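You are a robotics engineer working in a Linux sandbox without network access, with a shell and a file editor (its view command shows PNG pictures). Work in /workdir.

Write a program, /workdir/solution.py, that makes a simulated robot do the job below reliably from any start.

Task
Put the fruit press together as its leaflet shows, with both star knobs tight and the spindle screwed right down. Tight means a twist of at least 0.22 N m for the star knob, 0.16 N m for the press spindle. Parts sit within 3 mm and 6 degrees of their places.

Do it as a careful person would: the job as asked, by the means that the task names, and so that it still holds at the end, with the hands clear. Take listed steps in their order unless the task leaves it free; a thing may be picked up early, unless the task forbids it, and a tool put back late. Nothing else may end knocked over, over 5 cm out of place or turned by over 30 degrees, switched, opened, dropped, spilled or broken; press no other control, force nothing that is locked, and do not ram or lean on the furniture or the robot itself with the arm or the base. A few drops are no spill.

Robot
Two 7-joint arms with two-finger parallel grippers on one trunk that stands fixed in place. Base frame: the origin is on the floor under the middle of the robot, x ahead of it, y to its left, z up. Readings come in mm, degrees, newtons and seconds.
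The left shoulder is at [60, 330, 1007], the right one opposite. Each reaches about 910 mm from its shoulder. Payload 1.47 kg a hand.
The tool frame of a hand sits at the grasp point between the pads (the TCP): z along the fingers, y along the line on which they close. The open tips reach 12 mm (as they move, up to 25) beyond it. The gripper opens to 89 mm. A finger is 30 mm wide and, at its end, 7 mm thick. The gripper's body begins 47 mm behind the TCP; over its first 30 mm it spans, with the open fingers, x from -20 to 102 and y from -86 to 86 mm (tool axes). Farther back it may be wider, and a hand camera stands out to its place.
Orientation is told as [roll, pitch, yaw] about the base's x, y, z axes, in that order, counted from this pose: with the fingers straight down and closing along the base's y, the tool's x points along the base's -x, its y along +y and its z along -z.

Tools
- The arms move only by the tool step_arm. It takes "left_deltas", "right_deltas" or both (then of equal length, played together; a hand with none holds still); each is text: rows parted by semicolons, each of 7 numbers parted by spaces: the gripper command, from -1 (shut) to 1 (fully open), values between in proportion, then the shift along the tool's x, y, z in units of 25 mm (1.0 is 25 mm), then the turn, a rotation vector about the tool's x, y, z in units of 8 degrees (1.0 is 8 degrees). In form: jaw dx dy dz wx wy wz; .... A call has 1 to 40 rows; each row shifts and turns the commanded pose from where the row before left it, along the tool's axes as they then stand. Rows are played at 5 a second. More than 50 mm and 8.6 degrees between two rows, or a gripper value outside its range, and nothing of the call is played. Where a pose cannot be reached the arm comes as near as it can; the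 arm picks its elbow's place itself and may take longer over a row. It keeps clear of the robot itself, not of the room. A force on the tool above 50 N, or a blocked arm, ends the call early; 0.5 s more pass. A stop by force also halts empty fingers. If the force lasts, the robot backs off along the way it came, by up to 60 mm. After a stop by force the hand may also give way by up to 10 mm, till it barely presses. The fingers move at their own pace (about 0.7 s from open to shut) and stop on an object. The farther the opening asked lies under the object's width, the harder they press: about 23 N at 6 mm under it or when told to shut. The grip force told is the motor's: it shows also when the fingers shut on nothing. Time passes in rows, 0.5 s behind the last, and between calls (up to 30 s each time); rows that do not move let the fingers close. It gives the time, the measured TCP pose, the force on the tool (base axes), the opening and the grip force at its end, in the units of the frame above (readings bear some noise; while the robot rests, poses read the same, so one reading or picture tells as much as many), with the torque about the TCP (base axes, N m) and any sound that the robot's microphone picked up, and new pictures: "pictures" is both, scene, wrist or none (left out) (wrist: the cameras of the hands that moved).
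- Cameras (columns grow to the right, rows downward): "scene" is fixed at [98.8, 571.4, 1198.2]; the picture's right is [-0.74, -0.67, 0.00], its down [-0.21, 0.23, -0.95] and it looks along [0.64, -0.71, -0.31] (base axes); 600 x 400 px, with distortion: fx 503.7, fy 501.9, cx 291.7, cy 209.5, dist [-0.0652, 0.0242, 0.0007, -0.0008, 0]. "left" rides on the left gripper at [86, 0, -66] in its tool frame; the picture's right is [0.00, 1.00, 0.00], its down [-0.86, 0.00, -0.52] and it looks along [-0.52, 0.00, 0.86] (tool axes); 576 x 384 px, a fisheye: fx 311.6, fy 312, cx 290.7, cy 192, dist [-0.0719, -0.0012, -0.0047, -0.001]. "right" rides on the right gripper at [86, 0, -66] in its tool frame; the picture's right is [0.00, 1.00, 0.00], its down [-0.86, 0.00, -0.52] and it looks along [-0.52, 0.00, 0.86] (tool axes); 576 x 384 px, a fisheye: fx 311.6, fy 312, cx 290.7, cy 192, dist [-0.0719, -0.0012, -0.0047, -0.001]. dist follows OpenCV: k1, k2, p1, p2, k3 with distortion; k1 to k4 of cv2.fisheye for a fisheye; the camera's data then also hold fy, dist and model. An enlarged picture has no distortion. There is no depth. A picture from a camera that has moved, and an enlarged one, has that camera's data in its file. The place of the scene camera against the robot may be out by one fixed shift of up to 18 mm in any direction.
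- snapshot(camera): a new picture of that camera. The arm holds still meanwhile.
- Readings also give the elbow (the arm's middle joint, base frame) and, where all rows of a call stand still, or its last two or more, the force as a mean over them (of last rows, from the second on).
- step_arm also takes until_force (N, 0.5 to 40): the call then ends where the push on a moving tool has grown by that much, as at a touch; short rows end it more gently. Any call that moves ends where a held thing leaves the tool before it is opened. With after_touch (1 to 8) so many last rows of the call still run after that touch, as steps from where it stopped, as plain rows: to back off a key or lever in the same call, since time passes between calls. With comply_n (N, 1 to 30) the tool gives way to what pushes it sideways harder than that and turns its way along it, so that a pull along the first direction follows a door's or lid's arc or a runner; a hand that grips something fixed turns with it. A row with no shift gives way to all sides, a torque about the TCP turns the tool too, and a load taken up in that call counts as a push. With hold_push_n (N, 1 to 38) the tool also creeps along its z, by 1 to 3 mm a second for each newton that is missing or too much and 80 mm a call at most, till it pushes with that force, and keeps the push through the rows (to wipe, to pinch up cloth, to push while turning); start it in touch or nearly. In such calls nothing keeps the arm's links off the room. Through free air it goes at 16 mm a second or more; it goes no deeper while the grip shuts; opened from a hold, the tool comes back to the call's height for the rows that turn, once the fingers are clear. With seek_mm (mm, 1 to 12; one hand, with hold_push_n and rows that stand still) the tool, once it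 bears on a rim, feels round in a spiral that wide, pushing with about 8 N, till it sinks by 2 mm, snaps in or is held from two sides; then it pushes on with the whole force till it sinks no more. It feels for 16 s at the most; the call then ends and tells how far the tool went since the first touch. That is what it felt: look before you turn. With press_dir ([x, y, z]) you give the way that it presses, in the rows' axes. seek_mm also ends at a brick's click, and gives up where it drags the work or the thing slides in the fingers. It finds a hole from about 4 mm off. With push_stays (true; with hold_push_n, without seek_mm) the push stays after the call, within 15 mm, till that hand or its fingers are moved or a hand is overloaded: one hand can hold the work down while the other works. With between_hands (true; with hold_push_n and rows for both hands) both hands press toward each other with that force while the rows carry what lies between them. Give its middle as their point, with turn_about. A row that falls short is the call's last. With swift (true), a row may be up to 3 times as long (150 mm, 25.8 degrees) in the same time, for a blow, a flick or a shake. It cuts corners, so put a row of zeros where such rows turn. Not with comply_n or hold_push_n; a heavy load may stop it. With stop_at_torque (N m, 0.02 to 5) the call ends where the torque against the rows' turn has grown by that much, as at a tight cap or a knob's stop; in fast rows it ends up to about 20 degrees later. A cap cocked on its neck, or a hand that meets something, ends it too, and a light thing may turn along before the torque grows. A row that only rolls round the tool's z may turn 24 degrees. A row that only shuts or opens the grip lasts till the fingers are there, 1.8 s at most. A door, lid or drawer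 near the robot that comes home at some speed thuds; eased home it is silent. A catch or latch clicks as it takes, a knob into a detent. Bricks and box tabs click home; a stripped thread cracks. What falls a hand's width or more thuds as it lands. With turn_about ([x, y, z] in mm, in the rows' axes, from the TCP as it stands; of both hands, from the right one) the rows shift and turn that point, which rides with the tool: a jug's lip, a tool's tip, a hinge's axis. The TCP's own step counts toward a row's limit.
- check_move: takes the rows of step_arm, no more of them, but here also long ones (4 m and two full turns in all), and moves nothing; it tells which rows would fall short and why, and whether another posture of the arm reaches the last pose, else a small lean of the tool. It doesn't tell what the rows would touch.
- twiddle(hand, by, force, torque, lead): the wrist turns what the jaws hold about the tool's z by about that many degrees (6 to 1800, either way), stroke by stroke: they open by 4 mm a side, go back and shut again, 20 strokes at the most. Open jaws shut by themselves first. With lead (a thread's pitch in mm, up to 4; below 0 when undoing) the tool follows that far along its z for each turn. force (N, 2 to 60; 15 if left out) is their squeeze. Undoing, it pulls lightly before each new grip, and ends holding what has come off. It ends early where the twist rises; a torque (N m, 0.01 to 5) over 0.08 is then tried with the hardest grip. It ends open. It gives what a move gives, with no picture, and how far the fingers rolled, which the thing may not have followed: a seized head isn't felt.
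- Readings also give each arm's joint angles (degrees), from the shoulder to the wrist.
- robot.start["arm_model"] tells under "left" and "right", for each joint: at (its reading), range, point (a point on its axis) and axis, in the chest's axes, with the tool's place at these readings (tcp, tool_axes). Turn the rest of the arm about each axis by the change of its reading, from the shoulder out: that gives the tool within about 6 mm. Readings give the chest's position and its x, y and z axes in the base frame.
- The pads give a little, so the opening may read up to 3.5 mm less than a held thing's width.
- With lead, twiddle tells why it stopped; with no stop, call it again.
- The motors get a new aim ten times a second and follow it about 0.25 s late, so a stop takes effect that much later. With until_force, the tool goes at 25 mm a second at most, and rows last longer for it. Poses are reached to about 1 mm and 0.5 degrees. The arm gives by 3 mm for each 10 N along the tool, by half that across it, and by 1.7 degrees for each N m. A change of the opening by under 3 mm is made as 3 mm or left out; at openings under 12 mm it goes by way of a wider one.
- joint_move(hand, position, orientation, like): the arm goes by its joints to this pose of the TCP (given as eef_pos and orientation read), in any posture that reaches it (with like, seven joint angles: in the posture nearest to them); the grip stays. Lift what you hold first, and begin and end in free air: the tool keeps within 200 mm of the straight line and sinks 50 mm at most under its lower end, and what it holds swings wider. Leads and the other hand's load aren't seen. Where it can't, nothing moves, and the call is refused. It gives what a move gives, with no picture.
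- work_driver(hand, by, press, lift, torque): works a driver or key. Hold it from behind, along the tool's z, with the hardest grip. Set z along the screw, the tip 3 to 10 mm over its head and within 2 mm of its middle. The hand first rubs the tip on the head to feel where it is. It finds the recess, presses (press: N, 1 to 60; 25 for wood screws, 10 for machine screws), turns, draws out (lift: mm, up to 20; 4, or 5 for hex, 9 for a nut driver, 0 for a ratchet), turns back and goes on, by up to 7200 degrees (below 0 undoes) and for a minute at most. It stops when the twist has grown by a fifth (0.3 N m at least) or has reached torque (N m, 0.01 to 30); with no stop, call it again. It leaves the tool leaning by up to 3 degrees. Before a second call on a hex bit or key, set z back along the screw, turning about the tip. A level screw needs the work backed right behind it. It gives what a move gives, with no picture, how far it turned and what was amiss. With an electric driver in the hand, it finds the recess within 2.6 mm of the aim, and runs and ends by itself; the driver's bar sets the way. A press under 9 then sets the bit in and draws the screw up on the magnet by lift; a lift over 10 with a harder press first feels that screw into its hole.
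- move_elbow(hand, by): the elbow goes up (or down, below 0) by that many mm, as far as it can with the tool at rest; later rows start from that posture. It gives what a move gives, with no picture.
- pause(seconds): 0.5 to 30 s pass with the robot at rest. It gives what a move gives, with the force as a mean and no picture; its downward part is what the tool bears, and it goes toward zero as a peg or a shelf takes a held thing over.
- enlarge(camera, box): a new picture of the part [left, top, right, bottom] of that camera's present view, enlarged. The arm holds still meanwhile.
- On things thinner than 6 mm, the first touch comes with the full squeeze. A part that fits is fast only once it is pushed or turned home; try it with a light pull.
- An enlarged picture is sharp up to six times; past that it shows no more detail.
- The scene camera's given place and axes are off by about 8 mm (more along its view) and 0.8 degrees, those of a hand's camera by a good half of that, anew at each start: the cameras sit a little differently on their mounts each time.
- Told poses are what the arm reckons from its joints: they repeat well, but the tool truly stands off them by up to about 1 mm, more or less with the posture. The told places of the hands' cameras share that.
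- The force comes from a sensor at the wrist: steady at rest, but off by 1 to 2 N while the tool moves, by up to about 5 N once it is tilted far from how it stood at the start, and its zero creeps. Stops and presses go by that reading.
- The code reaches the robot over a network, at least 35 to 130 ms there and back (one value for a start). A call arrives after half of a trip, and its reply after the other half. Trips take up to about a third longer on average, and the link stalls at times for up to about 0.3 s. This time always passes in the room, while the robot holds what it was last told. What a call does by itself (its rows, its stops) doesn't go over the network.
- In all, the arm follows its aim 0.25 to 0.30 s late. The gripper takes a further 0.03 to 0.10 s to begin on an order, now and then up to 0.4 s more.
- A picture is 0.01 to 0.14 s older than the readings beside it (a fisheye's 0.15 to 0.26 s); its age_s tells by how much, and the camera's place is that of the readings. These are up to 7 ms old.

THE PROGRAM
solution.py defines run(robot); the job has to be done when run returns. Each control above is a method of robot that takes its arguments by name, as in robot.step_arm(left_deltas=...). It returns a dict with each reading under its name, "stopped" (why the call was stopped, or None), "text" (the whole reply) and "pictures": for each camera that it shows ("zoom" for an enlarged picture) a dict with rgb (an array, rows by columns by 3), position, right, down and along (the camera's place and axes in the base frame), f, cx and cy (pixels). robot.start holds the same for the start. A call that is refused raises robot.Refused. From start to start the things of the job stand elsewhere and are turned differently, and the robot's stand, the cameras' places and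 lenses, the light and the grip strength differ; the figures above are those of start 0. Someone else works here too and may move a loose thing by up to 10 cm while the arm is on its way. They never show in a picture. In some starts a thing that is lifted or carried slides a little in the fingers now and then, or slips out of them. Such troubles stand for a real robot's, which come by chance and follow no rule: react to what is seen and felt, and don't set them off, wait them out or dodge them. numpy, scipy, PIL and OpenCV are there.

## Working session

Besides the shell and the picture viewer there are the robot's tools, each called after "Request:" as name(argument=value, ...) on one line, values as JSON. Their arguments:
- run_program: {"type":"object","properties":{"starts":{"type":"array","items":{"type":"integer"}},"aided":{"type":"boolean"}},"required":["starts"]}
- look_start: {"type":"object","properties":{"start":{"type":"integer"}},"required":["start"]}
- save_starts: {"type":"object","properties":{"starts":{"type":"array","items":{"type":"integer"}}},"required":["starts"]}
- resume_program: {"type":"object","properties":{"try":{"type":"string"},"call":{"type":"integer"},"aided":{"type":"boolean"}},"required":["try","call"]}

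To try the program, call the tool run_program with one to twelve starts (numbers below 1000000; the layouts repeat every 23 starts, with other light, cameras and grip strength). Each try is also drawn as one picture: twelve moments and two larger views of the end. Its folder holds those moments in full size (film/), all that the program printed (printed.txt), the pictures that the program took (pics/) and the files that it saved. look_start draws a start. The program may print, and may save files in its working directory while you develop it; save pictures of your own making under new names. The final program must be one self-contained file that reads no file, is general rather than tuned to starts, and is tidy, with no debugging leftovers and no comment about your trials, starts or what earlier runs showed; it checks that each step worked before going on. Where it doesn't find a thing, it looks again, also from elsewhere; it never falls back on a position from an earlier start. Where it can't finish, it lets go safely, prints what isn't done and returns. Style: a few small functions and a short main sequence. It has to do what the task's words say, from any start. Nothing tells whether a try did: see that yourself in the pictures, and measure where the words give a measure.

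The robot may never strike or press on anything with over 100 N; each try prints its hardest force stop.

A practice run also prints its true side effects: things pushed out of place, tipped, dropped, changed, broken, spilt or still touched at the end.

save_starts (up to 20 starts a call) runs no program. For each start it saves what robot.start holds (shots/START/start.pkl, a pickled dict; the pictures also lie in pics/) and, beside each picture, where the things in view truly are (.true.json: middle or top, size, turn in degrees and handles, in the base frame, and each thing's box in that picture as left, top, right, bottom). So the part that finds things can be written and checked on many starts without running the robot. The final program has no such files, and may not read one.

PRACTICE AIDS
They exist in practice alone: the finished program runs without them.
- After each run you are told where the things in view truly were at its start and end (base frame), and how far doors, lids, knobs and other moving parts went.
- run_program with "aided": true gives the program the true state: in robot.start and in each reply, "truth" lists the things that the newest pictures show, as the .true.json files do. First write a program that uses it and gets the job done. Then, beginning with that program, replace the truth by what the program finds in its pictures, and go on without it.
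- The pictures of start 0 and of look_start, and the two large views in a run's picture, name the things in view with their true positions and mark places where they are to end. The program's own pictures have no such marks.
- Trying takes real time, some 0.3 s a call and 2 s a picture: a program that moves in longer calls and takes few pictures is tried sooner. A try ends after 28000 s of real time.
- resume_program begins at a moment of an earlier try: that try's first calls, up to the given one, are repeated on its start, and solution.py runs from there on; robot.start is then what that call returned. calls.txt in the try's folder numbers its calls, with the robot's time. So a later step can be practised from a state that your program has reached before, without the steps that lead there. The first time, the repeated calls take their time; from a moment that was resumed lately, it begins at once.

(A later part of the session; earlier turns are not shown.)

```bash
cd /workdir; ls; wc -l src/*; cat src/6_handle.py
```

```text
ba.py
ba_base.py
ba_f.py
ba_knob.py
ba_parts.py
base0.py
base1.py
build.py
cal1.py
cal2.py
cal3.py
cases.py
cfg.py
core.py
data.py
dev.py
ed.py
ev.sh
hooks
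jl.sh
lg.sh
mk_searches.py
mont.py
pics
runs
rv.py
shots
smoke.py
solution.py
src
st.py
start0
sv.py
sv2.py
t1.py
t10.py
t11.py
t12.py
t13.py
t14.py
t15.py
t16.py
t17.py
t18.py
t19.py
t2.py
t20.py
t21.py
t22.py
t23.py
t24.py
t25.py
t26.py
t27.py
t28.py
t29.py
t3.py
t30.py
t31.py
t32.py
t33.py
t34.py
t35.py
t36.py
t37.py
t38.py
t39.py
t4.py
t40.py
t41.py
t42.py
t43.py
t44.py
t45.py
t46.py
t47.py
t48.py
t49.py
t5.py
t50.py
t51.py
t6.py
t7.py
t8.py
t9.py
t_fit.py
tmp
  385 src/1_geometry.py
  150 src/2_arm.py
  237 src/3_vision.py
  333 src/4_plan.py
  181 src/5_find.py
  275 src/6_handle.py
   73 src/7_main.py
 1634 total


# ---------------------------------------------------------------- taking and fitting a part

def let_go(arm, grip):
    """Opens the fingers and takes the hand clear."""
    arm.load = None
    arm.set_opening(grip.opening)
    back, above = way_out(arm.pose, grip)
    arm.travel(line(arm.pose, back, 10) + [back] * (grip.lead // 20) + line(back, above, 14))


def seen_at(bench, arm, thing, spans):
    """The thing's pose as a close picture shows it within the spans."""
    match = fit([arm.picture(thing.middle, thing.shape.radius + 12)], thing, spans, bench.things)
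    if match.score < 0.4:
        thing.in_doubt = True
        raise Trouble(f"the {thing.shape.name} is not where it was")
    return match.pose


def take(bench, leg):
    """Takes hold of the leg's thing, where a last picture shows it, and lifts it."""
    arm, grip, thing = leg.arm, leg.grip, leg.take.thing
    thing.pose = leg.take.pose
    bench.move(arm, way_out(thing.pose @ grip.pose, grip)[-1], grip.opening)
    with suppress(*[Trouble] * thing.astray):
        thing.pose = seen_at(bench, arm, thing, (4, 4, 0, 0, 0, yaw_span(thing, 5)))
    tool = thing.pose @ grip.pose
    if bench.clearance(arm, tool, grip.opening, thing) < 0.3:
        raise Trouble(f"no room for the fingers at the {thing.shape.name}")
    back, above = way_out(tool, grip)
    thing.in_doubt = True
    arm.travel(line(arm.pose, above) + line(above, raised(back, 40), 10))
    if arm.feel([back, tool], 6):
        arm.travel([raised(arm.pose, 1.5)])
    offset = step_between(tool, arm.pose) * (1, 0, 1, 0, 1, 0)
    if norm(offset[:3]) < 5:
        arm.set_opening(0)
    if abs(arm.width + 1 - grip.width) > 4 or norm(offset[:3]) >= 5:
        let_go(arm, grip)
        raise Trouble(f"the {thing.shape.name} was missed")
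    arm.load, arm.grip, thing.in_doubt, thing.fitted = thing, grip.pose @ nudge(offset), False, False
    arm.travel(line(arm.pose, raised(arm.pose, 25), 8))


def gauge_load(bench, arm, spans):
    """Measures how the load sits in the fingers."""
    match = fit([arm.picture(arm.load.middle, arm.load.shape.radius + 15)], arm.load, spans, bench.things, arm.pose)
    if match.score > 0.45:
        arm.load.pose, arm.grip = match.pose, inv(match.pose) @ arm.pose


def sighted(bench, arm, goal):
    """The correction that a picture from here makes to the goal's place."""
    if not goal.host:
        return np.eye(4)
    match = fit([arm.picture(goal.pose[:3, 3], 150)], goal.host, (2.5, 2.5, 0, 0, 0, 0.6), bench.things)
    return match.pose @ inv(goal.host.pose) if match.score > 0.6 else np.eye(4)


def lower_in(arm, goal, seat, gap, seek):
    """Lowers the load to gap above the pose seat, feeling for the opening if it lands beside it; true if it went in."""
    def height():
        return arm.load.pose[2, 3] - seat[2, 3]

    tool = seat @ arm.grip
    arm.travel(line(arm.pose, raised(tool, height())))
    touched = (arm.feel([raised(tool, goal.entry + 7)], 6)
               or arm.feel([raised(tool, goal.entry + 4), raised(tool, gap or -3)], 5, stride=3))
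    if touched and goal.entry and height() > gap + 3:
        arm.play([arm.pose], hold_push_n=6, seek_mm=seek, press_dir=(-arm.pose[2, :3]).tolist())
    return not touched or height() < max(gap + 2, 10, goal.entry - 12)


def thread_takes(arm, goal, hanging):
    """Turns the load clockwise; true if a light pull then shows that its thread holds."""
    axis = arm.load.pose[:3, 3]
    arm.play(arc(raised(arm.pose, -0.5), axis, 0, -goal.swing, 6), stop_at_torque=0.25)
    for _ in range(4):
        arm.play([raised(arm.pose, 2)])
        if hanging - arm.force[2] > 3:
            return True
    return False


def set_down(bench, leg):
    """Carries the load to the leg's goal, lets go of it there and looks that it stays."""
    arm, thing, goal = leg.arm, leg.arm.load, leg.goal
    seat = raised(leg.put.pose, -leg.put.gap)
    first = (4, 0.8, 4, 3, 6, 2) if thing.astray else (1.5, 0.8, 1, 1, 1.5, 1)
    for spans, seek in ((first, 4), ((12, 0.8, 18, 1, 12, 1), 6), ((3, 0.8, 3, 1, 3, 1), 9)):
        bench.move(arm, raised(leg.put.pose, goal.hover) @ arm.grip)
        gauge_load(bench, arm, spans)
        hanging = arm.force[2]
        if (lower_in(arm, goal, sighted(bench, arm, goal) @ seat, leg.put.gap, seek)
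                and (not goal.swing or thread_takes(arm, goal, hanging))):
            break
        arm.travel(line(arm.pose, raised(arm.pose, leg.put.pose[2, 3] + goal.hover - thing.pose[2, 3]), 10))
    else:
        bench.bad_spots += [] if goal.host else [seat[:3, 3]]
        raise Trouble(f"the {thing.shape.name} does not go in")
    thing.pose = seat @ turn("z", bearing((inv(seat) @ thing.pose)[:, 0]) if goal.swing else 0)
    thing.astray = True
    let_go(arm, leg.grip)
    seen_at(bench, arm, thing, (3, 3, 6, 1.5, 1.5, yaw_span(thing, 4)))


def is_at(thing, goal):
    """Whether a thing sits at the goal, however it is turned about its own axis."""
    return (norm(thing.middle - moved(goal.pose, thing.shape.middle)) < 4
            and abs(thing.pose[:3, 2] @ goal.pose[:3, 2]) > cos(5))


def recover(bench, leg):
    """Puts down what is left in the hand after a mishap, and looks for all things whose place is in doubt."""
    if leg and leg.arm.load:
        set_down(bench, bench.stowing(leg))
    for thing in [thing for thing in bench.things if thing.in_doubt]:
        bench.things.remove(thing)
        if arm := bench.active:
            way = line(arm.pose, raised(arm.pose, np.clip(bench.table + 270 - arm.pose[2, 3], 0, 140)), 20)
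            arm.play([pose for pose in way if np.isfinite(arm.strain(pose))])
        search(bench, thing.shape, thing.middle)


def shove_free(bench, thing, shove):
    """Shoves a thing that cannot be gripped where it lies."""
    arm = shove.arm
    bench.move(arm, raised(shove.tool, HOVER), 0)
    thing.in_doubt = True
    touched = arm.feel([raised(shove.tool, 8), raised(shove.tool, -5 * shove.presses)], 3)
    if shove.presses and touched:
        arm.play(line(arm.pose, shift(*shove.stroke) @ arm.pose, 6), hold_push_n=4, press_dir=(-arm.pose[2, :3]).tolist())
    else:
        arm.feel([shift(*shove.stroke + UP) @ arm.pose], 10)
    arm.travel(line(arm.pose, raised(arm.pose, HOVER), 14))
    raise Trouble(f"the {thing.shape.name} had to be shoved into the open")


def next_leg(bench, shape, goal, failures):
    """The next leg for a part of this shape, or for what hems it in, or None.

    Strays come first; one that cannot be gripped waits for the others, unless it lies on the base.
    """
    def first(legs):
        return next(filter(None, legs), None)

    def freeing(thing):
        return bench.clearing(thing, failures) or (shove := bench.shoving(thing)) and shove_free(bench, thing, shove)

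    strays, others = ([thing for thing in bench.all(shape) if thing.astray == astray] for astray in (True, False))
    urgent = [thing for thing in strays if norm((thing.middle - bench.all(BASE)[0].middle)[:2]) < 100]
    return (first(bench.plan([thing], goal, failures) or freeing(thing) for thing in urgent)
            or first(bench.plan(things, goal, failures) for things in [[thing] for thing in strays] + [others] if things)
            or first(map(freeing, strays + others)))


def put_in(bench, shape, goal):
    """Gets a part of this shape into the goal, whatever befalls it on the way, and returns it."""
    leg, failures = None, []
    for _ in range(24):
        try:
            recover(bench, leg)
            if not bench.all(shape) and not search(bench, shape, goal.pose[:3, 3]):
                break
            for thing in bench.all(shape):
                if is_at(thing, goal):
                    thing.fitted = True
                    return thing
            leg = next_leg(bench, shape, goal, failures)
            if not leg:
                break
            take(bench, leg)
            set_down(bench, leg)
        except Trouble as trouble:
            print("Trying again, as", trouble)
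            failures += [leg] if leg else []
    raise Trouble(f"a {shape.name} could not be {'brought to its place' if bench.all(shape) else 'found'}")


# ---------------------------------------------------------------- tightening

KNOB_PITCH, KNOB_TWIST = 1.5, 0.32
SPINDLE_PITCH, SPINDLE_TWIST, CRANK_RADIUS = 4, 0.25, 39
# The shut fingers beside the spindle's hub, with their tips below its bar.
CRANKS = [grip_at((0, 0, BAR_HEIGHT), 0, lean, 15 * cos(lean) + 13.5 * np.tan(np.radians(lean)), 17, 0, 0)
          for lean in (15, 20, 25, 30, 35)]


def widest_stroke(bench, knob):
    """The arm, grip and tool pose for the widest stroke that can be made on a knob, and that stroke."""
    stances, grips = [Stance(0, knob.pose @ spin, knob) for spin in KNOB.spins], GRIPS[KNOB][:20:2]
    for sweep in (144, 108, 72, 36):
        efforts = bench.efforts(grips, stances, Goal(None, knob.pose, swing=sweep))
        choices = [(stance.cost + grip.cost, arm, grip, stance.pose @ grip.pose)
                   for (arm, grip), effort in zip(itertools.product(bench.arms, grips), efforts)
                   for stance in [bench.best_clear(arm, grip, stances, effort, sweep)] if stance.cost < 8]
        if choices:
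            return (*min(choices, key=lambda choice: choice[0])[1:], sweep)
    raise Trouble("a star knob is out of reach")


def tighten_knob(bench, knob):
    """Screws a knob down stroke by stroke until it takes the twist."""
    arm, grip, tool, sweep = widest_stroke(bench, knob)
    axis, seat = knob.pose[:3, 3], bench.table + BEAM_TOP
    full = 360 * (axis[2] - seat) / KNOB_PITCH
    bench.move(arm, raised(tool, HOVER), grip.opening)
    arm.feel([tool], 6)
    rest = arm.twist(axis)
    for turned in range(0, int(full) + 1500, sweep):
        start = raised(tool, -KNOB_PITCH * min(turned + sweep / 2, full) / 360)
        back = wrapped(heading_of(start) - heading_of(arm.aim) - sweep / 2) + sweep / 2
        arm.travel(arc(start, axis, -back, 0, 22), strained=True, swift=True)
        arm.set_opening(0)
        if arm.play(arc(start, axis, 0, -sweep, 8), strained=True, stop_at_torque=0.2):
            for _ in range(10):
                if arm.twist(axis) - rest > KNOB_TWIST:
                    knob.pose = raised(knob.pose, seat - axis[2])
                    let_go(arm, grip)
                    if turned + sweep < full - 600:
                        raise Trouble("a star knob jams above the crossbeam")
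                    return
                arm.play([swung(arm.pose, axis, -2)])
        arm.set_opening(grip.opening)
    let_go(arm, grip)
    raise Trouble("a star knob does not come tight")


def crank_stance(bench, spindle):
    """The arm, and its tool pose on the spindle's axis, that best go round the spindle."""
    drop, choices = bench.table + NUT_TOP - HUB_FOOT - spindle.pose[2, 3], []
    for arm, grip, heading in itertools.product(bench.arms, CRANKS, range(-90, 91, 15)):
        tool = shift(*spindle.pose[:3, 3]) @ turn("z", heading) @ grip.pose
        tools = np.array([shift(x, y, z) @ tool for x, y, _ in circle(CRANK_RADIUS, 0, 8) for z in (drop, HOVER)])
        choices.append((arm.strain(tools).max() + grip.cost, arm, tool, tools[::2]))
    for cost, arm, tool, tools in sorted(choices, key=lambda choice: choice[0]):
        if np.isfinite(cost) and all(bench.clearance(arm, pose, 0, spindle) > 3 for pose in tools):
            return arm, tool
    raise Trouble("the spindle is out of reach")


def tighten_spindle(bench, spindle):
    """Cranks the spindle down by its bar, slowly toward the end, until it takes the twist."""
    arm, tool = crank_stance(bench, spindle)
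    axis, start = spindle.pose[:3, 3], bearing(spindle.pose[:, 0]) + 90
    travel = axis[2] - (bench.table + NUT_TOP - HUB_FOOT)

    def crank(angle):
        drop = min(travel, SPINDLE_PITCH * angle / 360)
        return shift(CRANK_RADIUS * cos(start - angle), CRANK_RADIUS * cos(start - angle - 90), -drop) @ tool

    def takes_twist(angle):
        arm.travel([crank(angle - 10)])
        rest = arm.twist(axis)
        for step in np.arange(0, 36, 1.5):
            arm.play([crank(angle + step)], strained=True)
            if arm.twist(axis) - rest > SPINDLE_TWIST:
                arm.travel([crank(angle + step - 10), crank(angle + step - 20)], strained=True)
                return True
        return False

    bench.move(arm, raised(crank(0), HOVER), 0)
    arm.feel([crank(0)], 6)
    turned, full, tight = 0, 360 * travel / SPINDLE_PITCH, False
    while turned < full + 900 and not tight:
        stride = 6 if turned < full - 300 else 1.8
        stopped = arm.play([crank(turned + stride * i) for i in range(1, 37)], until_force=4)
        turned += wrapped(start - bearing(arm.aim[:3, 3] - tool[:3, 3]) - turned - 120) + 120
        tight = stopped and takes_twist(turned)
    arm.travel(line(arm.pose, raised(arm.pose, HOVER), 14))
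    if not tight or turned < full - 270:
        raise Trouble("the spindle does not come right down and tight")
    spindle.pose = raised(spindle.pose, -travel)
```

```bash
cd /workdir; cat src/7_main.py
```

```text
# ---------------------------------------------------------------- the job

def fit_staves(bench, base):
    """The far sockets come first and apart, as they may be reached only with the fingers on a stave's edges."""
    goals = [Goal(base, base.pose @ turn("z", angle) @ shift(SOCKET_RADIUS, 0, SOCKET_FLOOR) @ turn("z", 90),
                  112, SOCKET_TOP - SOCKET_FLOOR, (0, 5, 9, 14))
             for angle in (0, -60, 60, -30, -90, -120, 30, -150, 90, 120, 150, 180)]
    for _ in range(40):
        empty = [goal for goal in goals if not any(is_at(stave, goal) for stave in bench.all(STAVE, fitted=True))]
        if not empty:
            return
        put_in(bench, STAVE, empty[0])
    raise Trouble("the staves do not stay in their sockets")


def fit_hoop(bench, base):
    put_in(bench, HOOP, Goal(base, base.pose @ shift(z=HOOP_FOOT), 40, 14, (0, 5, 9)))


def fit_plate(bench, base):
    put_in(bench, PLATE, Goal(base, base.pose @ shift(z=SOCKET_TOP), 105, 85))


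def fit_sleeves(bench, base):
    for y in (-ROD_Y, ROD_Y):
        put_in(bench, SLEEVE, Goal(base, base.pose @ shift(0, y, POST_TOP), 106, ROD_TOP - POST_TOP))


def fit_beam(bench, base):
    put_in(bench, BEAM, Goal(base, base.pose @ shift(z=BEAM_FOOT) @ turn("z", 90), 46, ROD_TOP - BEAM_FOOT))


def fit_knobs(bench, base):
    for y in (ROD_Y, -ROD_Y):
        tighten_knob(bench, put_in(bench, KNOB, Goal(base, base.pose @ shift(0, y, ROD_TOP - 1), 18, swing=60)))


def fit_spindle(bench, base):
    beam = bench.all(BEAM, fitted=True)[0]
    nut = base.pose @ shift(z=NUT_TOP - PILOT)
    tighten_spindle(bench, put_in(bench, SPINDLE, Goal(beam, nut, PILOT + 16, PILOT)))


STEPS = [("staves", fit_staves), ("hoop", fit_hoop), ("pressing plate", fit_plate), ("sleeves", fit_sleeves),
         ("crossbeam", fit_beam), ("star knobs", fit_knobs), ("spindle", fit_spindle)]


def withdraw(bench):
    """Takes the working hand clear, after lowering whatever it still holds until it rests."""
    arm = bench.active
    if arm and arm.load:
        arm.feel([raised(arm.pose, bench.table - arm.pose[2, 3])], 4)
        arm.load = None
        arm.set_opening(arm.width + 10)
    if arm:
        bench.park(arm)


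def run(robot):
    bench, undone = Bench(robot), list(STEPS)
    try:
        get_bearings(bench)
        while undone:
            undone[0][1](bench, bench.all(BASE)[0])
            undone.pop(0)
    except (Trouble, robot.Refused) as trouble:
        print(f"Not done: {', '.join(name for name, _ in undone)}; {trouble}.")
    try:
        withdraw(bench)
    except (Trouble, robot.Refused) as trouble:
        print(f"The hand is not clear: {trouble}.")
```

```bash
cd /workdir; cat src/3_vision.py; cat src/2_arm.py
```

```text
# ---------------------------------------------------------------- measuring in pictures

# The middle and spread of brightness, red over green and green over blue, as logarithms relative to the table.
COLOURS = {"table": ((-0.05, 0, 0), (0.35, 0.05, 0.08)), "red": ((-0.9, 0.8, -0.1), (0.6, 0.3, 0.15)),
           "wood": ((-0.65, 0.24, 0.16), (0.45, 0.08, 0.13)), "pale wood": ((-0.25, 0.18, 0.22), (0.4, 0.09, 0.11)),
           "brass": ((-0.3, 0.19, 0.7), (0.5, 0.15, 0.3)), "steel": ((0.1, -0.05, -0.15), (0.6, 0.07, 0.08)),
           "black": ((-1.9, -0.05, -0.1), (0.9, 0.15, 0.17)), "slate": ((-0.95, 0.04, -0.04), (0.35, 0.07, 0.09)),
           "paper": ((0.35, -0.02, -0.13), (0.3, 0.07, 0.1))}


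class View:
    """An enlarged picture from a hand's camera."""

    def __init__(self, picture, arm):
        self.arm, self.rgb = arm, picture["rgb"]
        self.f, self.centre = picture["f"], np.array([picture["cx"], picture["cy"]])
        self.hand = Thing(hand_shape(round(arm.width)), arm.pose)
        lab = cv2.cvtColor(cv2.GaussianBlur(self.rgb.astype(np.float32) / 255, (0, 0), 0.9), cv2.COLOR_RGB2Lab)
        self.slopes = [cv2.Sobel(lab, -1, *axis, scale=1 / 8) for axis in ((1, 0), (0, 1))]
        self.novelty = 1

    @property
    def camera(self):
        return self.hand.pose @ CAMERA @ self.arm.mount

    def project(self, points):
        local = moved(inv(self.camera), points)
        return self.centre + self.f * local[..., :2] / np.maximum(local[..., 2:], 5)

    def sample(self, image, points):
        """The image's values where the points (rows by columns) show; zero outside."""
        return cv2.remap(image, self.project(points).astype(np.float32), None, cv2.INTER_LINEAR)

    def uncovered(self, things):
        """One where neither the hand nor any of the things covers the picture, else zero."""
        mask = np.ones(self.rgb.shape[:2], np.float32)
        for thing in [self.hand, *things]:
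            for solid in thing.shape.solids:
                outline = cv2.convexHull(self.project(moved(thing.pose, solid.corners)).astype(np.int32))
                cv2.polylines(cv2.fillConvexPoly(mask, outline, 0), [outline], True, 0, 13 if thing is self.hand else 3)
        return mask

    def tones(self):
        """Brightness, red over green and green over blue, as logarithms."""
        logs = np.log(cv2.GaussianBlur(self.rgb.astype(np.float32), (0, 0), 0.8) + 4)
        return np.dstack([logs.mean(axis=2), logs[..., 0] - logs[..., 1], logs[..., 1] - logs[..., 2]])

    def table_tones(self, table):
        """The tones of the table top, which fills most of a wide picture."""
        level = grid(*(range(low, high, 10) for low, high in zip(*TABLE)), [table])[None]
        pixels = self.sample(self.tones(), level)[self.sample(self.uncovered([]), level) > 0.99]
        return np.median(pixels[np.argsort(pixels[:, 0])][int(0.45 * len(pixels)):int(0.7 * len(pixels))], axis=0)

    def compare(self, earlier, parts, table):
        """Plays down all that an earlier picture from the same place showed alike, save where the parts stood in it."""
        corners = slab(150, 150, 0, 0)[::2] + (*self.camera[:2, 3], table)
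        warp = cv2.getPerspectiveTransform(*(view.project(corners).astype(np.float32) for view in (earlier, self)))
        before = cv2.warpPerspective(np.dstack([earlier.tones(), earlier.uncovered(parts)]), warp, self.rgb.shape[1::-1],
                                     borderMode=cv2.BORDER_REPLICATE)
        now, patch = self.tones() - np.median(self.tones() - before[..., :3], axis=(0, 1)), np.ones((3, 3))
        change = (now - now.clip(cv2.erode(before, patch)[..., :3], cv2.dilate(before, patch)[..., :3])) / (0.08, 0.025, 0.03)
        self.novelty = cv2.dilate(1 - 0.8 * before[..., 3] * np.exp(-0.5 * (change ** 2).sum(axis=2)), patch).astype(np.float32)

    def likeness(self, colour):
        """How much each pixel is like the named colour."""
        middle, spread = np.float32(COLOURS[colour])
        return self.novelty * np.exp(-0.5 * (((self.tones() - self.arm.table_tones - middle) / spread) ** 2).sum(axis=2))

    def hidden(self, points, things):
        """Which points are out of the picture or behind one of the things."""
        pixels, eye = self.project(points), self.camera[:3, 3]
        hidden = (pixels.min(axis=1) < 4) | (pixels.max(axis=1) > len(self.rgb) - 5)
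        rays = (points - eye) / norm(points - eye, axis=1, keepdims=True)
        for thing in things:
            near = ~hidden & (norm(np.cross(rays, thing.middle - eye), axis=1) < thing.shape.radius)
            if near.any():
                hidden[near] = thing.hides(points[near], eye)
        return hidden

    def outline(self, thing, others, count=260):
        """Points on the thing's visible outline, their outward normals in the picture, and the visible share."""
        edges = []
        for solid in thing.shape.solids:
            if solid.seen:
                corners = moved(thing.pose, solid.corners)
                loop = corners[cv2.convexHull(self.project(corners).astype(np.float32), returnPoints=False)[:, 0]]
                edges.append(np.stack([loop, np.roll(loop, -1, axis=0)], axis=1))
        edges = np.vstack(edges)
        along = np.diff(self.project(edges), axis=1)[:, 0]
        length = np.minimum(norm(along, axis=1), 2 * len(self.rgb))
        ends = np.cumsum(length)
        marks = np.arange(1, ends[-1], max(2.5, ends[-1] / 5 / count))
        which = np.searchsorted(ends, marks)
        points = edges[which, 1] + ((ends[which] - marks) / length[which])[:, None] * (edges[which, 0] - edges[which, 1])
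        normals = along[which, ::-1] * (1, -1) / norm(along[which], axis=1, keepdims=True)
        own = np.flatnonzero(~thing.hides(points, self.camera[:3, 3]))
        keep = own[~self.hidden(points[own], others if thing.shape is TIPS else [self.hand, *others])]
        share = len(keep) / max(len(own), 1)
        keep = keep[::len(keep) // count + 1]
        return points[keep], normals[keep], share

    def edge_strength(self, points, normals, slip, offsets):
        """How sharply the colour changes across the outline (0 to 1), at these offsets along its normals."""
        at = (self.project(points)[:, None] + slip + offsets[:, None] * normals[:, None]).astype(np.float32)
        dx, dy = (cv2.remap(slope, at, None, cv2.INTER_CUBIC) for slope in self.slopes)
        nx, ny = normals[:, 0, None, None], normals[:, 1, None, None]
        change = np.maximum(norm(dx * nx + dy * ny, axis=2) - norm(dx * ny - dy * nx, axis=2), 0)
        return change / (change + 1.5)

    def rates(self, points, normals, frame):
        """How far each outline point moves along its normal for a unit step along and about the frame's axes."""
        pixels = self.project(points)
        steps = (frame @ nudge(step) @ inv(frame) for step in 0.1 * np.eye(6))
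        return np.column_stack([10 * ((self.project(moved(step, points)) - pixels) * normals).sum(axis=1) for step in steps])


def best_grid_step(strength_at, rates, spans, blur):
    """The step within the spans that lays an outline on the most edges; the grid's spacing, also in pixels."""
    pixels = spans * np.sqrt((rates ** 2).mean(axis=0))
    while np.prod(2 * (pixels / blur).round() + 1) > 7000:
        blur *= 1.15
    counts = (pixels / blur).round().astype(int)
    steps = np.array(list(itertools.product(*(np.linspace(-s, s, 2 * n + 1) if n else [0] for s, n in zip(spans, counts)))))
    offsets = (steps @ rates.T).round().astype(int)
    reach = np.abs(offsets).max() + 1
    strength = strength_at(np.arange(-reach, reach + 1.0)).astype(np.float32)
    strength = cv2.dilate(strength, np.ones((1, 2 * int(blur / 1.6) + 1)))
    strength = cv2.GaussianBlur(strength, (0, 1), 0.5 * blur, sigmaY=0.1)
    score = strength[np.arange(len(rates)), offsets + reach].mean(axis=1)
    score -= 0.01 * ((steps / np.maximum(spans, 1e-9)) ** 2).sum(axis=1)
    return steps[score.argmax()], spans / np.maximum(counts, 1), blur


def nearest_edges(strength_at, reach):
    """For each outline point the offset of the likeliest edge within reach, and that edge's strength."""
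    offsets = np.arange(-reach - 0.25, reach + 0.5, 0.25)
    strength = strength_at(offsets)
    inner = strength[:, 1:-1]
    peaks = inner * (inner >= strength[:, :-2]) * (inner > strength[:, 2:])
    best = (peaks * np.exp(-0.7 * (offsets[1:-1] / reach) ** 2)).argmax(axis=1)
    return offsets[1:-1][best], peaks[np.arange(len(peaks)), best]


Match = namedtuple("Match", "pose score share weight")


def fit(views, thing, spans, others=(), frame=None):
    """Lays the thing's outline on the pictures' edges, by steps within spans along and about the frame's axes.

    Each of several pictures may be a little displaced. The score tells how much of the visible outline lies on edges,
    the share how much of the outline is visible, and the weight (a matrix) how well each step is known.
    """
    frame = shift(*thing.middle) if frame is None else frame
    others = [other for other in others if other is not thing]
    slips = [(len(views) > 1) * view.f / norm(thing.middle - view.camera[:3, 3]) for view in views]
    spans, trial = np.r_[spans, np.repeat(slips, 2)], Thing(thing.shape, thing.pose)
    total, free, search, blur = np.zeros(len(spans)), spans > 0, spans[:6], np.inf
    for reach in (None, None, None, 3.0, 3.0, 2.0, 2.0):
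        if reach is None and blur < 1.6 + max(slips) / 2:
            continue
        points, normals, shares = zip(*(view.outline(trial, others) for view in views))
        sideways = block_diag(*normals)
        if len(sideways) < 12:
            return Match(thing.pose, 0.0, 0.0, None)
        rates = np.hstack([np.vstack([view.rates(*outline, frame @ nudge(total[:6]))
                                      for view, *outline in zip(views, points, normals)]), sideways])

        def strength_at(offsets):
            return np.vstack([view.edge_strength(*outline, offsets) for view, *outline
                              in zip(views, points, normals, total[6:].reshape(-1, 2)) if len(outline[0])])

        if reach is None:
            step, spacing, blur = best_grid_step(strength_at, rates[:, :6], search, 1 + max(slips) / 2)
            total[:6], search = total[:6] + step, np.minimum(1.5 * spacing, spans[:6])
        else:
            offsets, strength = nearest_edges(strength_at, reach)
            step, prior = np.zeros(free.sum()), 4 / spans[free] ** 2
            trust = 20 * len(views) / len(rates) / (0.15 + 0.05 * (rates[:, :3] ** 2).sum(axis=1).mean())
            for _ in range(5):
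                misses = offsets - rates[:, free] @ step
                weighted = trust * rates[:, free].T * strength ** 2 / (1 + (misses / 0.9) ** 2)
                weight = weighted @ rates[:, free] + np.diag(prior)
                step = np.linalg.solve(weight, weighted @ offsets - prior * total[free])
            total[free] += step
        trial.pose = frame @ nudge(total[:6]) @ inv(frame) @ thing.pose
    return Match(trial.pose, float(np.mean(np.minimum(strength / 0.55, 1) * (np.abs(misses) < 1.4))), max(shares), weight)


# ---------------------------------------------------------------- telling things by their colours

def placed(values):
    """The poses for rows of x, y, z, roll, slope and yaw."""
    poses = np.tile(np.eye(4), (len(values), 1, 1))
    poses[:, :3, :3], poses[:, :3, 3] = Rotation.from_euler("yxz", values[:, 3:], degrees=True).as_matrix(), values[:, :3]
    return poses


class Overview:
    """What some pictures together tell of the colour at any point, with the given things left out."""

    def __init__(self, views, things):
        self.masks, self.layers = {view: view.uncovered(things) for view in views}, {}

    def agreement(self, colour, points):
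        """How much the points (rows by columns) look like the colour."""
        name = colour.removeprefix("no ")
        if name not in self.layers:
            self.layers[name] = {view: np.dstack([view.likeness(name) * mask, mask]) for view, mask in self.masks.items()}
        sums = sum(view.sample(layer, points) for view, layer in self.layers[name].items())
        share = (sums[..., 0] + 0.03) / (sums[..., 1] + 0.2)
        return share if name == colour else 1 - share ** 2

    def scores(self, marks, values):
        """How well the marks agree with the pictures at each of the placings."""
        poses = placed(values)
        shares = [self.agreement(colour, points @ poses[:, :3, :3].transpose(0, 2, 1) + poses[:, None, :3, 3]).mean(axis=1)
                  for colour, points in marks]
        return np.prod(shares, axis=0) ** (1 / len(marks))

    def candidates(self, marks, area, levels, slope, apart):
        """Yields the likeliest placings of the marks that lie so far apart, each with its score, from a random search."""
        low, high = (*area[0], levels[0], -slope, -slope, -200), (*area[1], levels[1], slope, slope, 200)
        rng, found = np.random.default_rng(0), []
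        tries = np.vstack([batch[np.argsort(-self.scores([(colour, rng.choice(points, 2)) for colour, points in marks], batch))[:600]]
                           for batch in rng.uniform(low, high, (10, 16000, 6))])
        best, swing = tries[np.argsort(-self.scores(marks, tries))[:150]], 100 / np.ptp(marks[0][1], axis=0).max(initial=30)
        for spread in (16, 12, 9, 6, 4, 3, 2, 1.5):
            steps = rng.normal(0, spread, (150, 16, 6)) * np.repeat([1, swing], 3) * rng.integers(0, 2, (150, 16, 6))
            tries = np.clip(np.hstack([best[:, None], best[:, None] + steps]), low, high)
            scores = self.scores(marks, tries.reshape(-1, 6)).reshape(150, -1)
            best = tries[np.arange(150), scores.argmax(axis=1)]
        for score, pose in sorted(zip(scores.max(axis=1), placed(best)), key=lambda pair: -pair[0]):
            if all(cdist(moved(pose, marks[0][1]), other).min(axis=1).max() > apart for other in found):
                found.append(moved(pose, marks[0][1]))
                yield score, pose


# ---------------------------------------------------------------- driving an arm

CAMERA = shift(86, 0, -66) @ turn("y", -31.2) @ turn("z", 90)
DOWNWARD = turn("y", 180)
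POSTURE = [0, 0, 0, 110, 0, 60, 0]


def line(start, end, stride=40, swing=8.4):
    """Poses in even steps from start (left out) to end."""
    step = step_between(start, end)
    count = int(max(norm(step[:3]) / stride, norm(step[3:]) / swing)) + 1
    return [start @ nudge(step * (i + 1) / count) for i in range(count)]


def arc(pose, axis, start, end, swing):
    """The pose turned about the upright line through axis, in even steps from the angle start (left out) to end."""
    return [swung(pose, axis, angle) for angle in np.linspace(start, end, int(abs(end - start) / swing) + 2)[1:]]


class Arm:
    """One arm: its readings, its camera, the opening asked of its fingers and what it holds."""

    def __init__(self, robot, side):
        self.robot, self.side = robot, side
        self.model, self.chest = robot.start["arm_model"][side], shift(*robot.start["chest position"])
        self.shoulder = moved(self.chest, self.model["point"][0])
        self.lens = robot.start["pictures"][side]
        self.mount, self.table_tones = np.eye(4), None
        self.load = self.grip = None
        self.read(robot.start)
        self.opening, self.aim = self.width, self.pose

    def read(self, reply):
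        self.pose = shift(*reply[self.side + "_eef_pos"])
        self.pose[:3, :3] = Rotation.from_euler("xyz", reply[self.side + "_orientation"], degrees=True).as_matrix()
        self.pose = self.pose @ DOWNWARD
        self.width, self.joints = reply[self.side + "_width"], np.array(reply[self.side + "_joint angles"])
        self.force = np.array(reply[self.side + "_wrist_force"])
        self.torque = np.array(reply[self.side + "_wrist_torque"])
        if self.load:
            self.load.pose = self.pose @ inv(self.grip)

    def is_contorted(self):
        """Whether the joints have drifted far from the posture with the elbow up."""
        return (np.abs(self.joints - POSTURE) > (80, 90, 115, 180, 150, 64, 170)).any()

    def tool_at(self, joints):
        """The tool's pose at these joint angles."""
        pose, tool = self.chest, shift(*self.model["tcp"])
        for point, axis, angle in zip(self.model["point"], self.model["axis"], joints - self.model["at"]):
            pose = pose @ shift(*point) @ nudge(np.r_[0, 0, 0, np.multiply(angle, axis)]) @ inv(shift(*point))
        tool[:3, :3] = np.transpose(self.model["tool_axes"])
        return pose @ tool

    def wrist(self, tools):
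        """Where the middle of the wrist lies from the shoulder at these tool poses, and the way from it to the hand."""
        back = tools[..., :3, 3] - 246.8 * tools[..., :3, 2] - self.shoulder
        outward = square_to(tools[..., :3, 2], back)
        return back - 76 * outward, outward

    def strain(self, tools, slack=0):
        """How awkward these tool poses are: stretched, cramped, with the wrist straight or rolled. Infinite beyond reach."""
        wrist, outward = self.wrist(tools)
        length = norm(wrist, axis=-1, keepdims=True)
        along, fingers = wrist / length, tools[..., :3, 2]
        droop = 12.8 + np.degrees(np.arccos(np.clip((34716 + length ** 2) / (702.4 * length), -1, 1)))
        forearm = along * cos(droop) - square_to(along, UP) * cos(90 - droop)
        under = angle_between(square_to(forearm, fingers), square_to(forearm, -UP)) < 125
        bend, roll = angle_between(forearm, fingers) * np.where(under, 1, -1), angle_between(outward, tools[..., :3, 0])
        spare = 648.8 - length[..., 0]
        strain = (np.maximum(45 - spare, 0) + np.maximum(spare - 260, 0) / 3 + np.maximum(30 - bend, 0)) / 15 + (roll / 90) ** 2
        margin = np.min([spare - 6, 390 - spare, 168 - roll, bend - 8], axis=0)
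        return np.where((margin > -slack) & (fingers[..., 2] < 0.1), strain, np.inf)

    def play(self, poses, strained=False, **options):
        """Passes through the poses; returns why the arm stopped, or None.

        The steps count from the measured pose or, where the arm may be strained against something, from its last aim.
        """
        jaw = np.clip(self.opening / 44.45 - 1, -1, 1)
        for first in range(0, len(poses), 36):
            start = self.aim if strained else self.pose
            lead_in = [] if options.get("swift") else line(start, poses[first], 48, 8.5)[:-1]
            batch = [start, *lead_in, *poses[first:first + 36]]
            rows = [np.r_[jaw, step_between(a, b) / (25, 25, 25, 8, 8, 8)] for a, b in zip(batch, batch[1:])]
            text = ";".join(" ".join(f"{value:.5f}" for value in row) for row in rows)
            reply = self.robot.step_arm(**{self.side + "_deltas": text}, **options)
            self.read(reply)
            self.aim = self.pose if reply["stopped"] else batch[-1]
            dropped = "left the tool" in (reply["stopped"] or "")
            if self.load and (self.width < 4 or dropped):
                lost, self.load = self.load, None
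                lost.in_doubt = True
                raise Trouble(f"the {lost.shape.name} slipped out of the fingers")
            if dropped:
                return self.play(poses[-1:], **options)
            if reply["stopped"]:
                return reply["stopped"]
        return None

    def check_at(self, goal):
        if norm(self.pose[:3, 3] - goal[:3, 3]) > 8:
            raise FellShort(f"the {self.side} arm fell short")

    def travel(self, poses, **options):
        """Moves through free air."""
        stopped = self.play(poses + poses[-1:], **options)
        self.aim = self.pose
        if stopped:
            raise Trouble(f"the {self.side} arm was stopped: {stopped}")
        self.check_at(poses[-1])

    def feel(self, goals, force, stride=8):
        """Goes through the goals until the push has grown by force; true if it touched."""
        if self.play([pose for a, b in zip([self.pose] + goals, goals) for pose in line(a, b, stride)], until_force=force):
            return True
        self.check_at(goals[-1])
        return False

    def set_opening(self, opening):
        self.opening = opening
        self.play([self.aim], strained=True)

    def twist(self, axis):
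        """The torque on the resting hand about the upright line through axis, in N m."""
        self.read(self.robot.pause(seconds=0.6))
        return (self.torque + np.cross(self.pose[:3, 3] - axis, self.force) / 1000)[2]

    def swing_to(self, goal):
        """Goes to goal by the joints, into the posture with the elbow up; if they are wound up, in stages no lower than it."""
        stages = np.linspace(self.joints, POSTURE, 6)[1:-1] if self.is_contorted() else []
        for pose, joints in [(self.tool_at(joints), joints.tolist()) for joints in stages] + [(goal, POSTURE)]:
            angles = Rotation.from_matrix((pose @ inv(DOWNWARD))[:3, :3]).as_euler("xyz", degrees=True)
            position = [*pose[:2, 3].tolist(), float(max(pose[2, 3], goal[2, 3]))]
            with suppress(self.robot.Refused):
                self.read(self.robot.joint_move(hand=self.side, position=position, orientation=angles.tolist(), like=joints))
        self.aim = self.pose

    def picture(self, point, radius):
        """An enlarged picture of all within radius of point."""
        x, y, z = moved(inv(self.pose @ CAMERA @ self.mount), point)
        angle = np.arctan2(np.hypot(x, y), z)
        scale = self.lens["f"] * angle * (1 + self.lens["dist"][0] * angle ** 2) / max(np.hypot(x, y), 1e-6)
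        size = np.array(self.lens["rgb"].shape[1::-1])
        half = np.clip(self.lens["f"] * np.arctan(max(radius, 64) / norm((x, y, z))), 48, size[1] / 2)
        centre = np.clip((self.lens["cx"] + scale * x, self.lens["cy"] + scale * y), half, size - half)
        reply = self.robot.enlarge(camera=self.side, box=[int(v) for v in (*centre - half, *centre + half)])
        return View(reply["pictures"]["zoom"], self)
```

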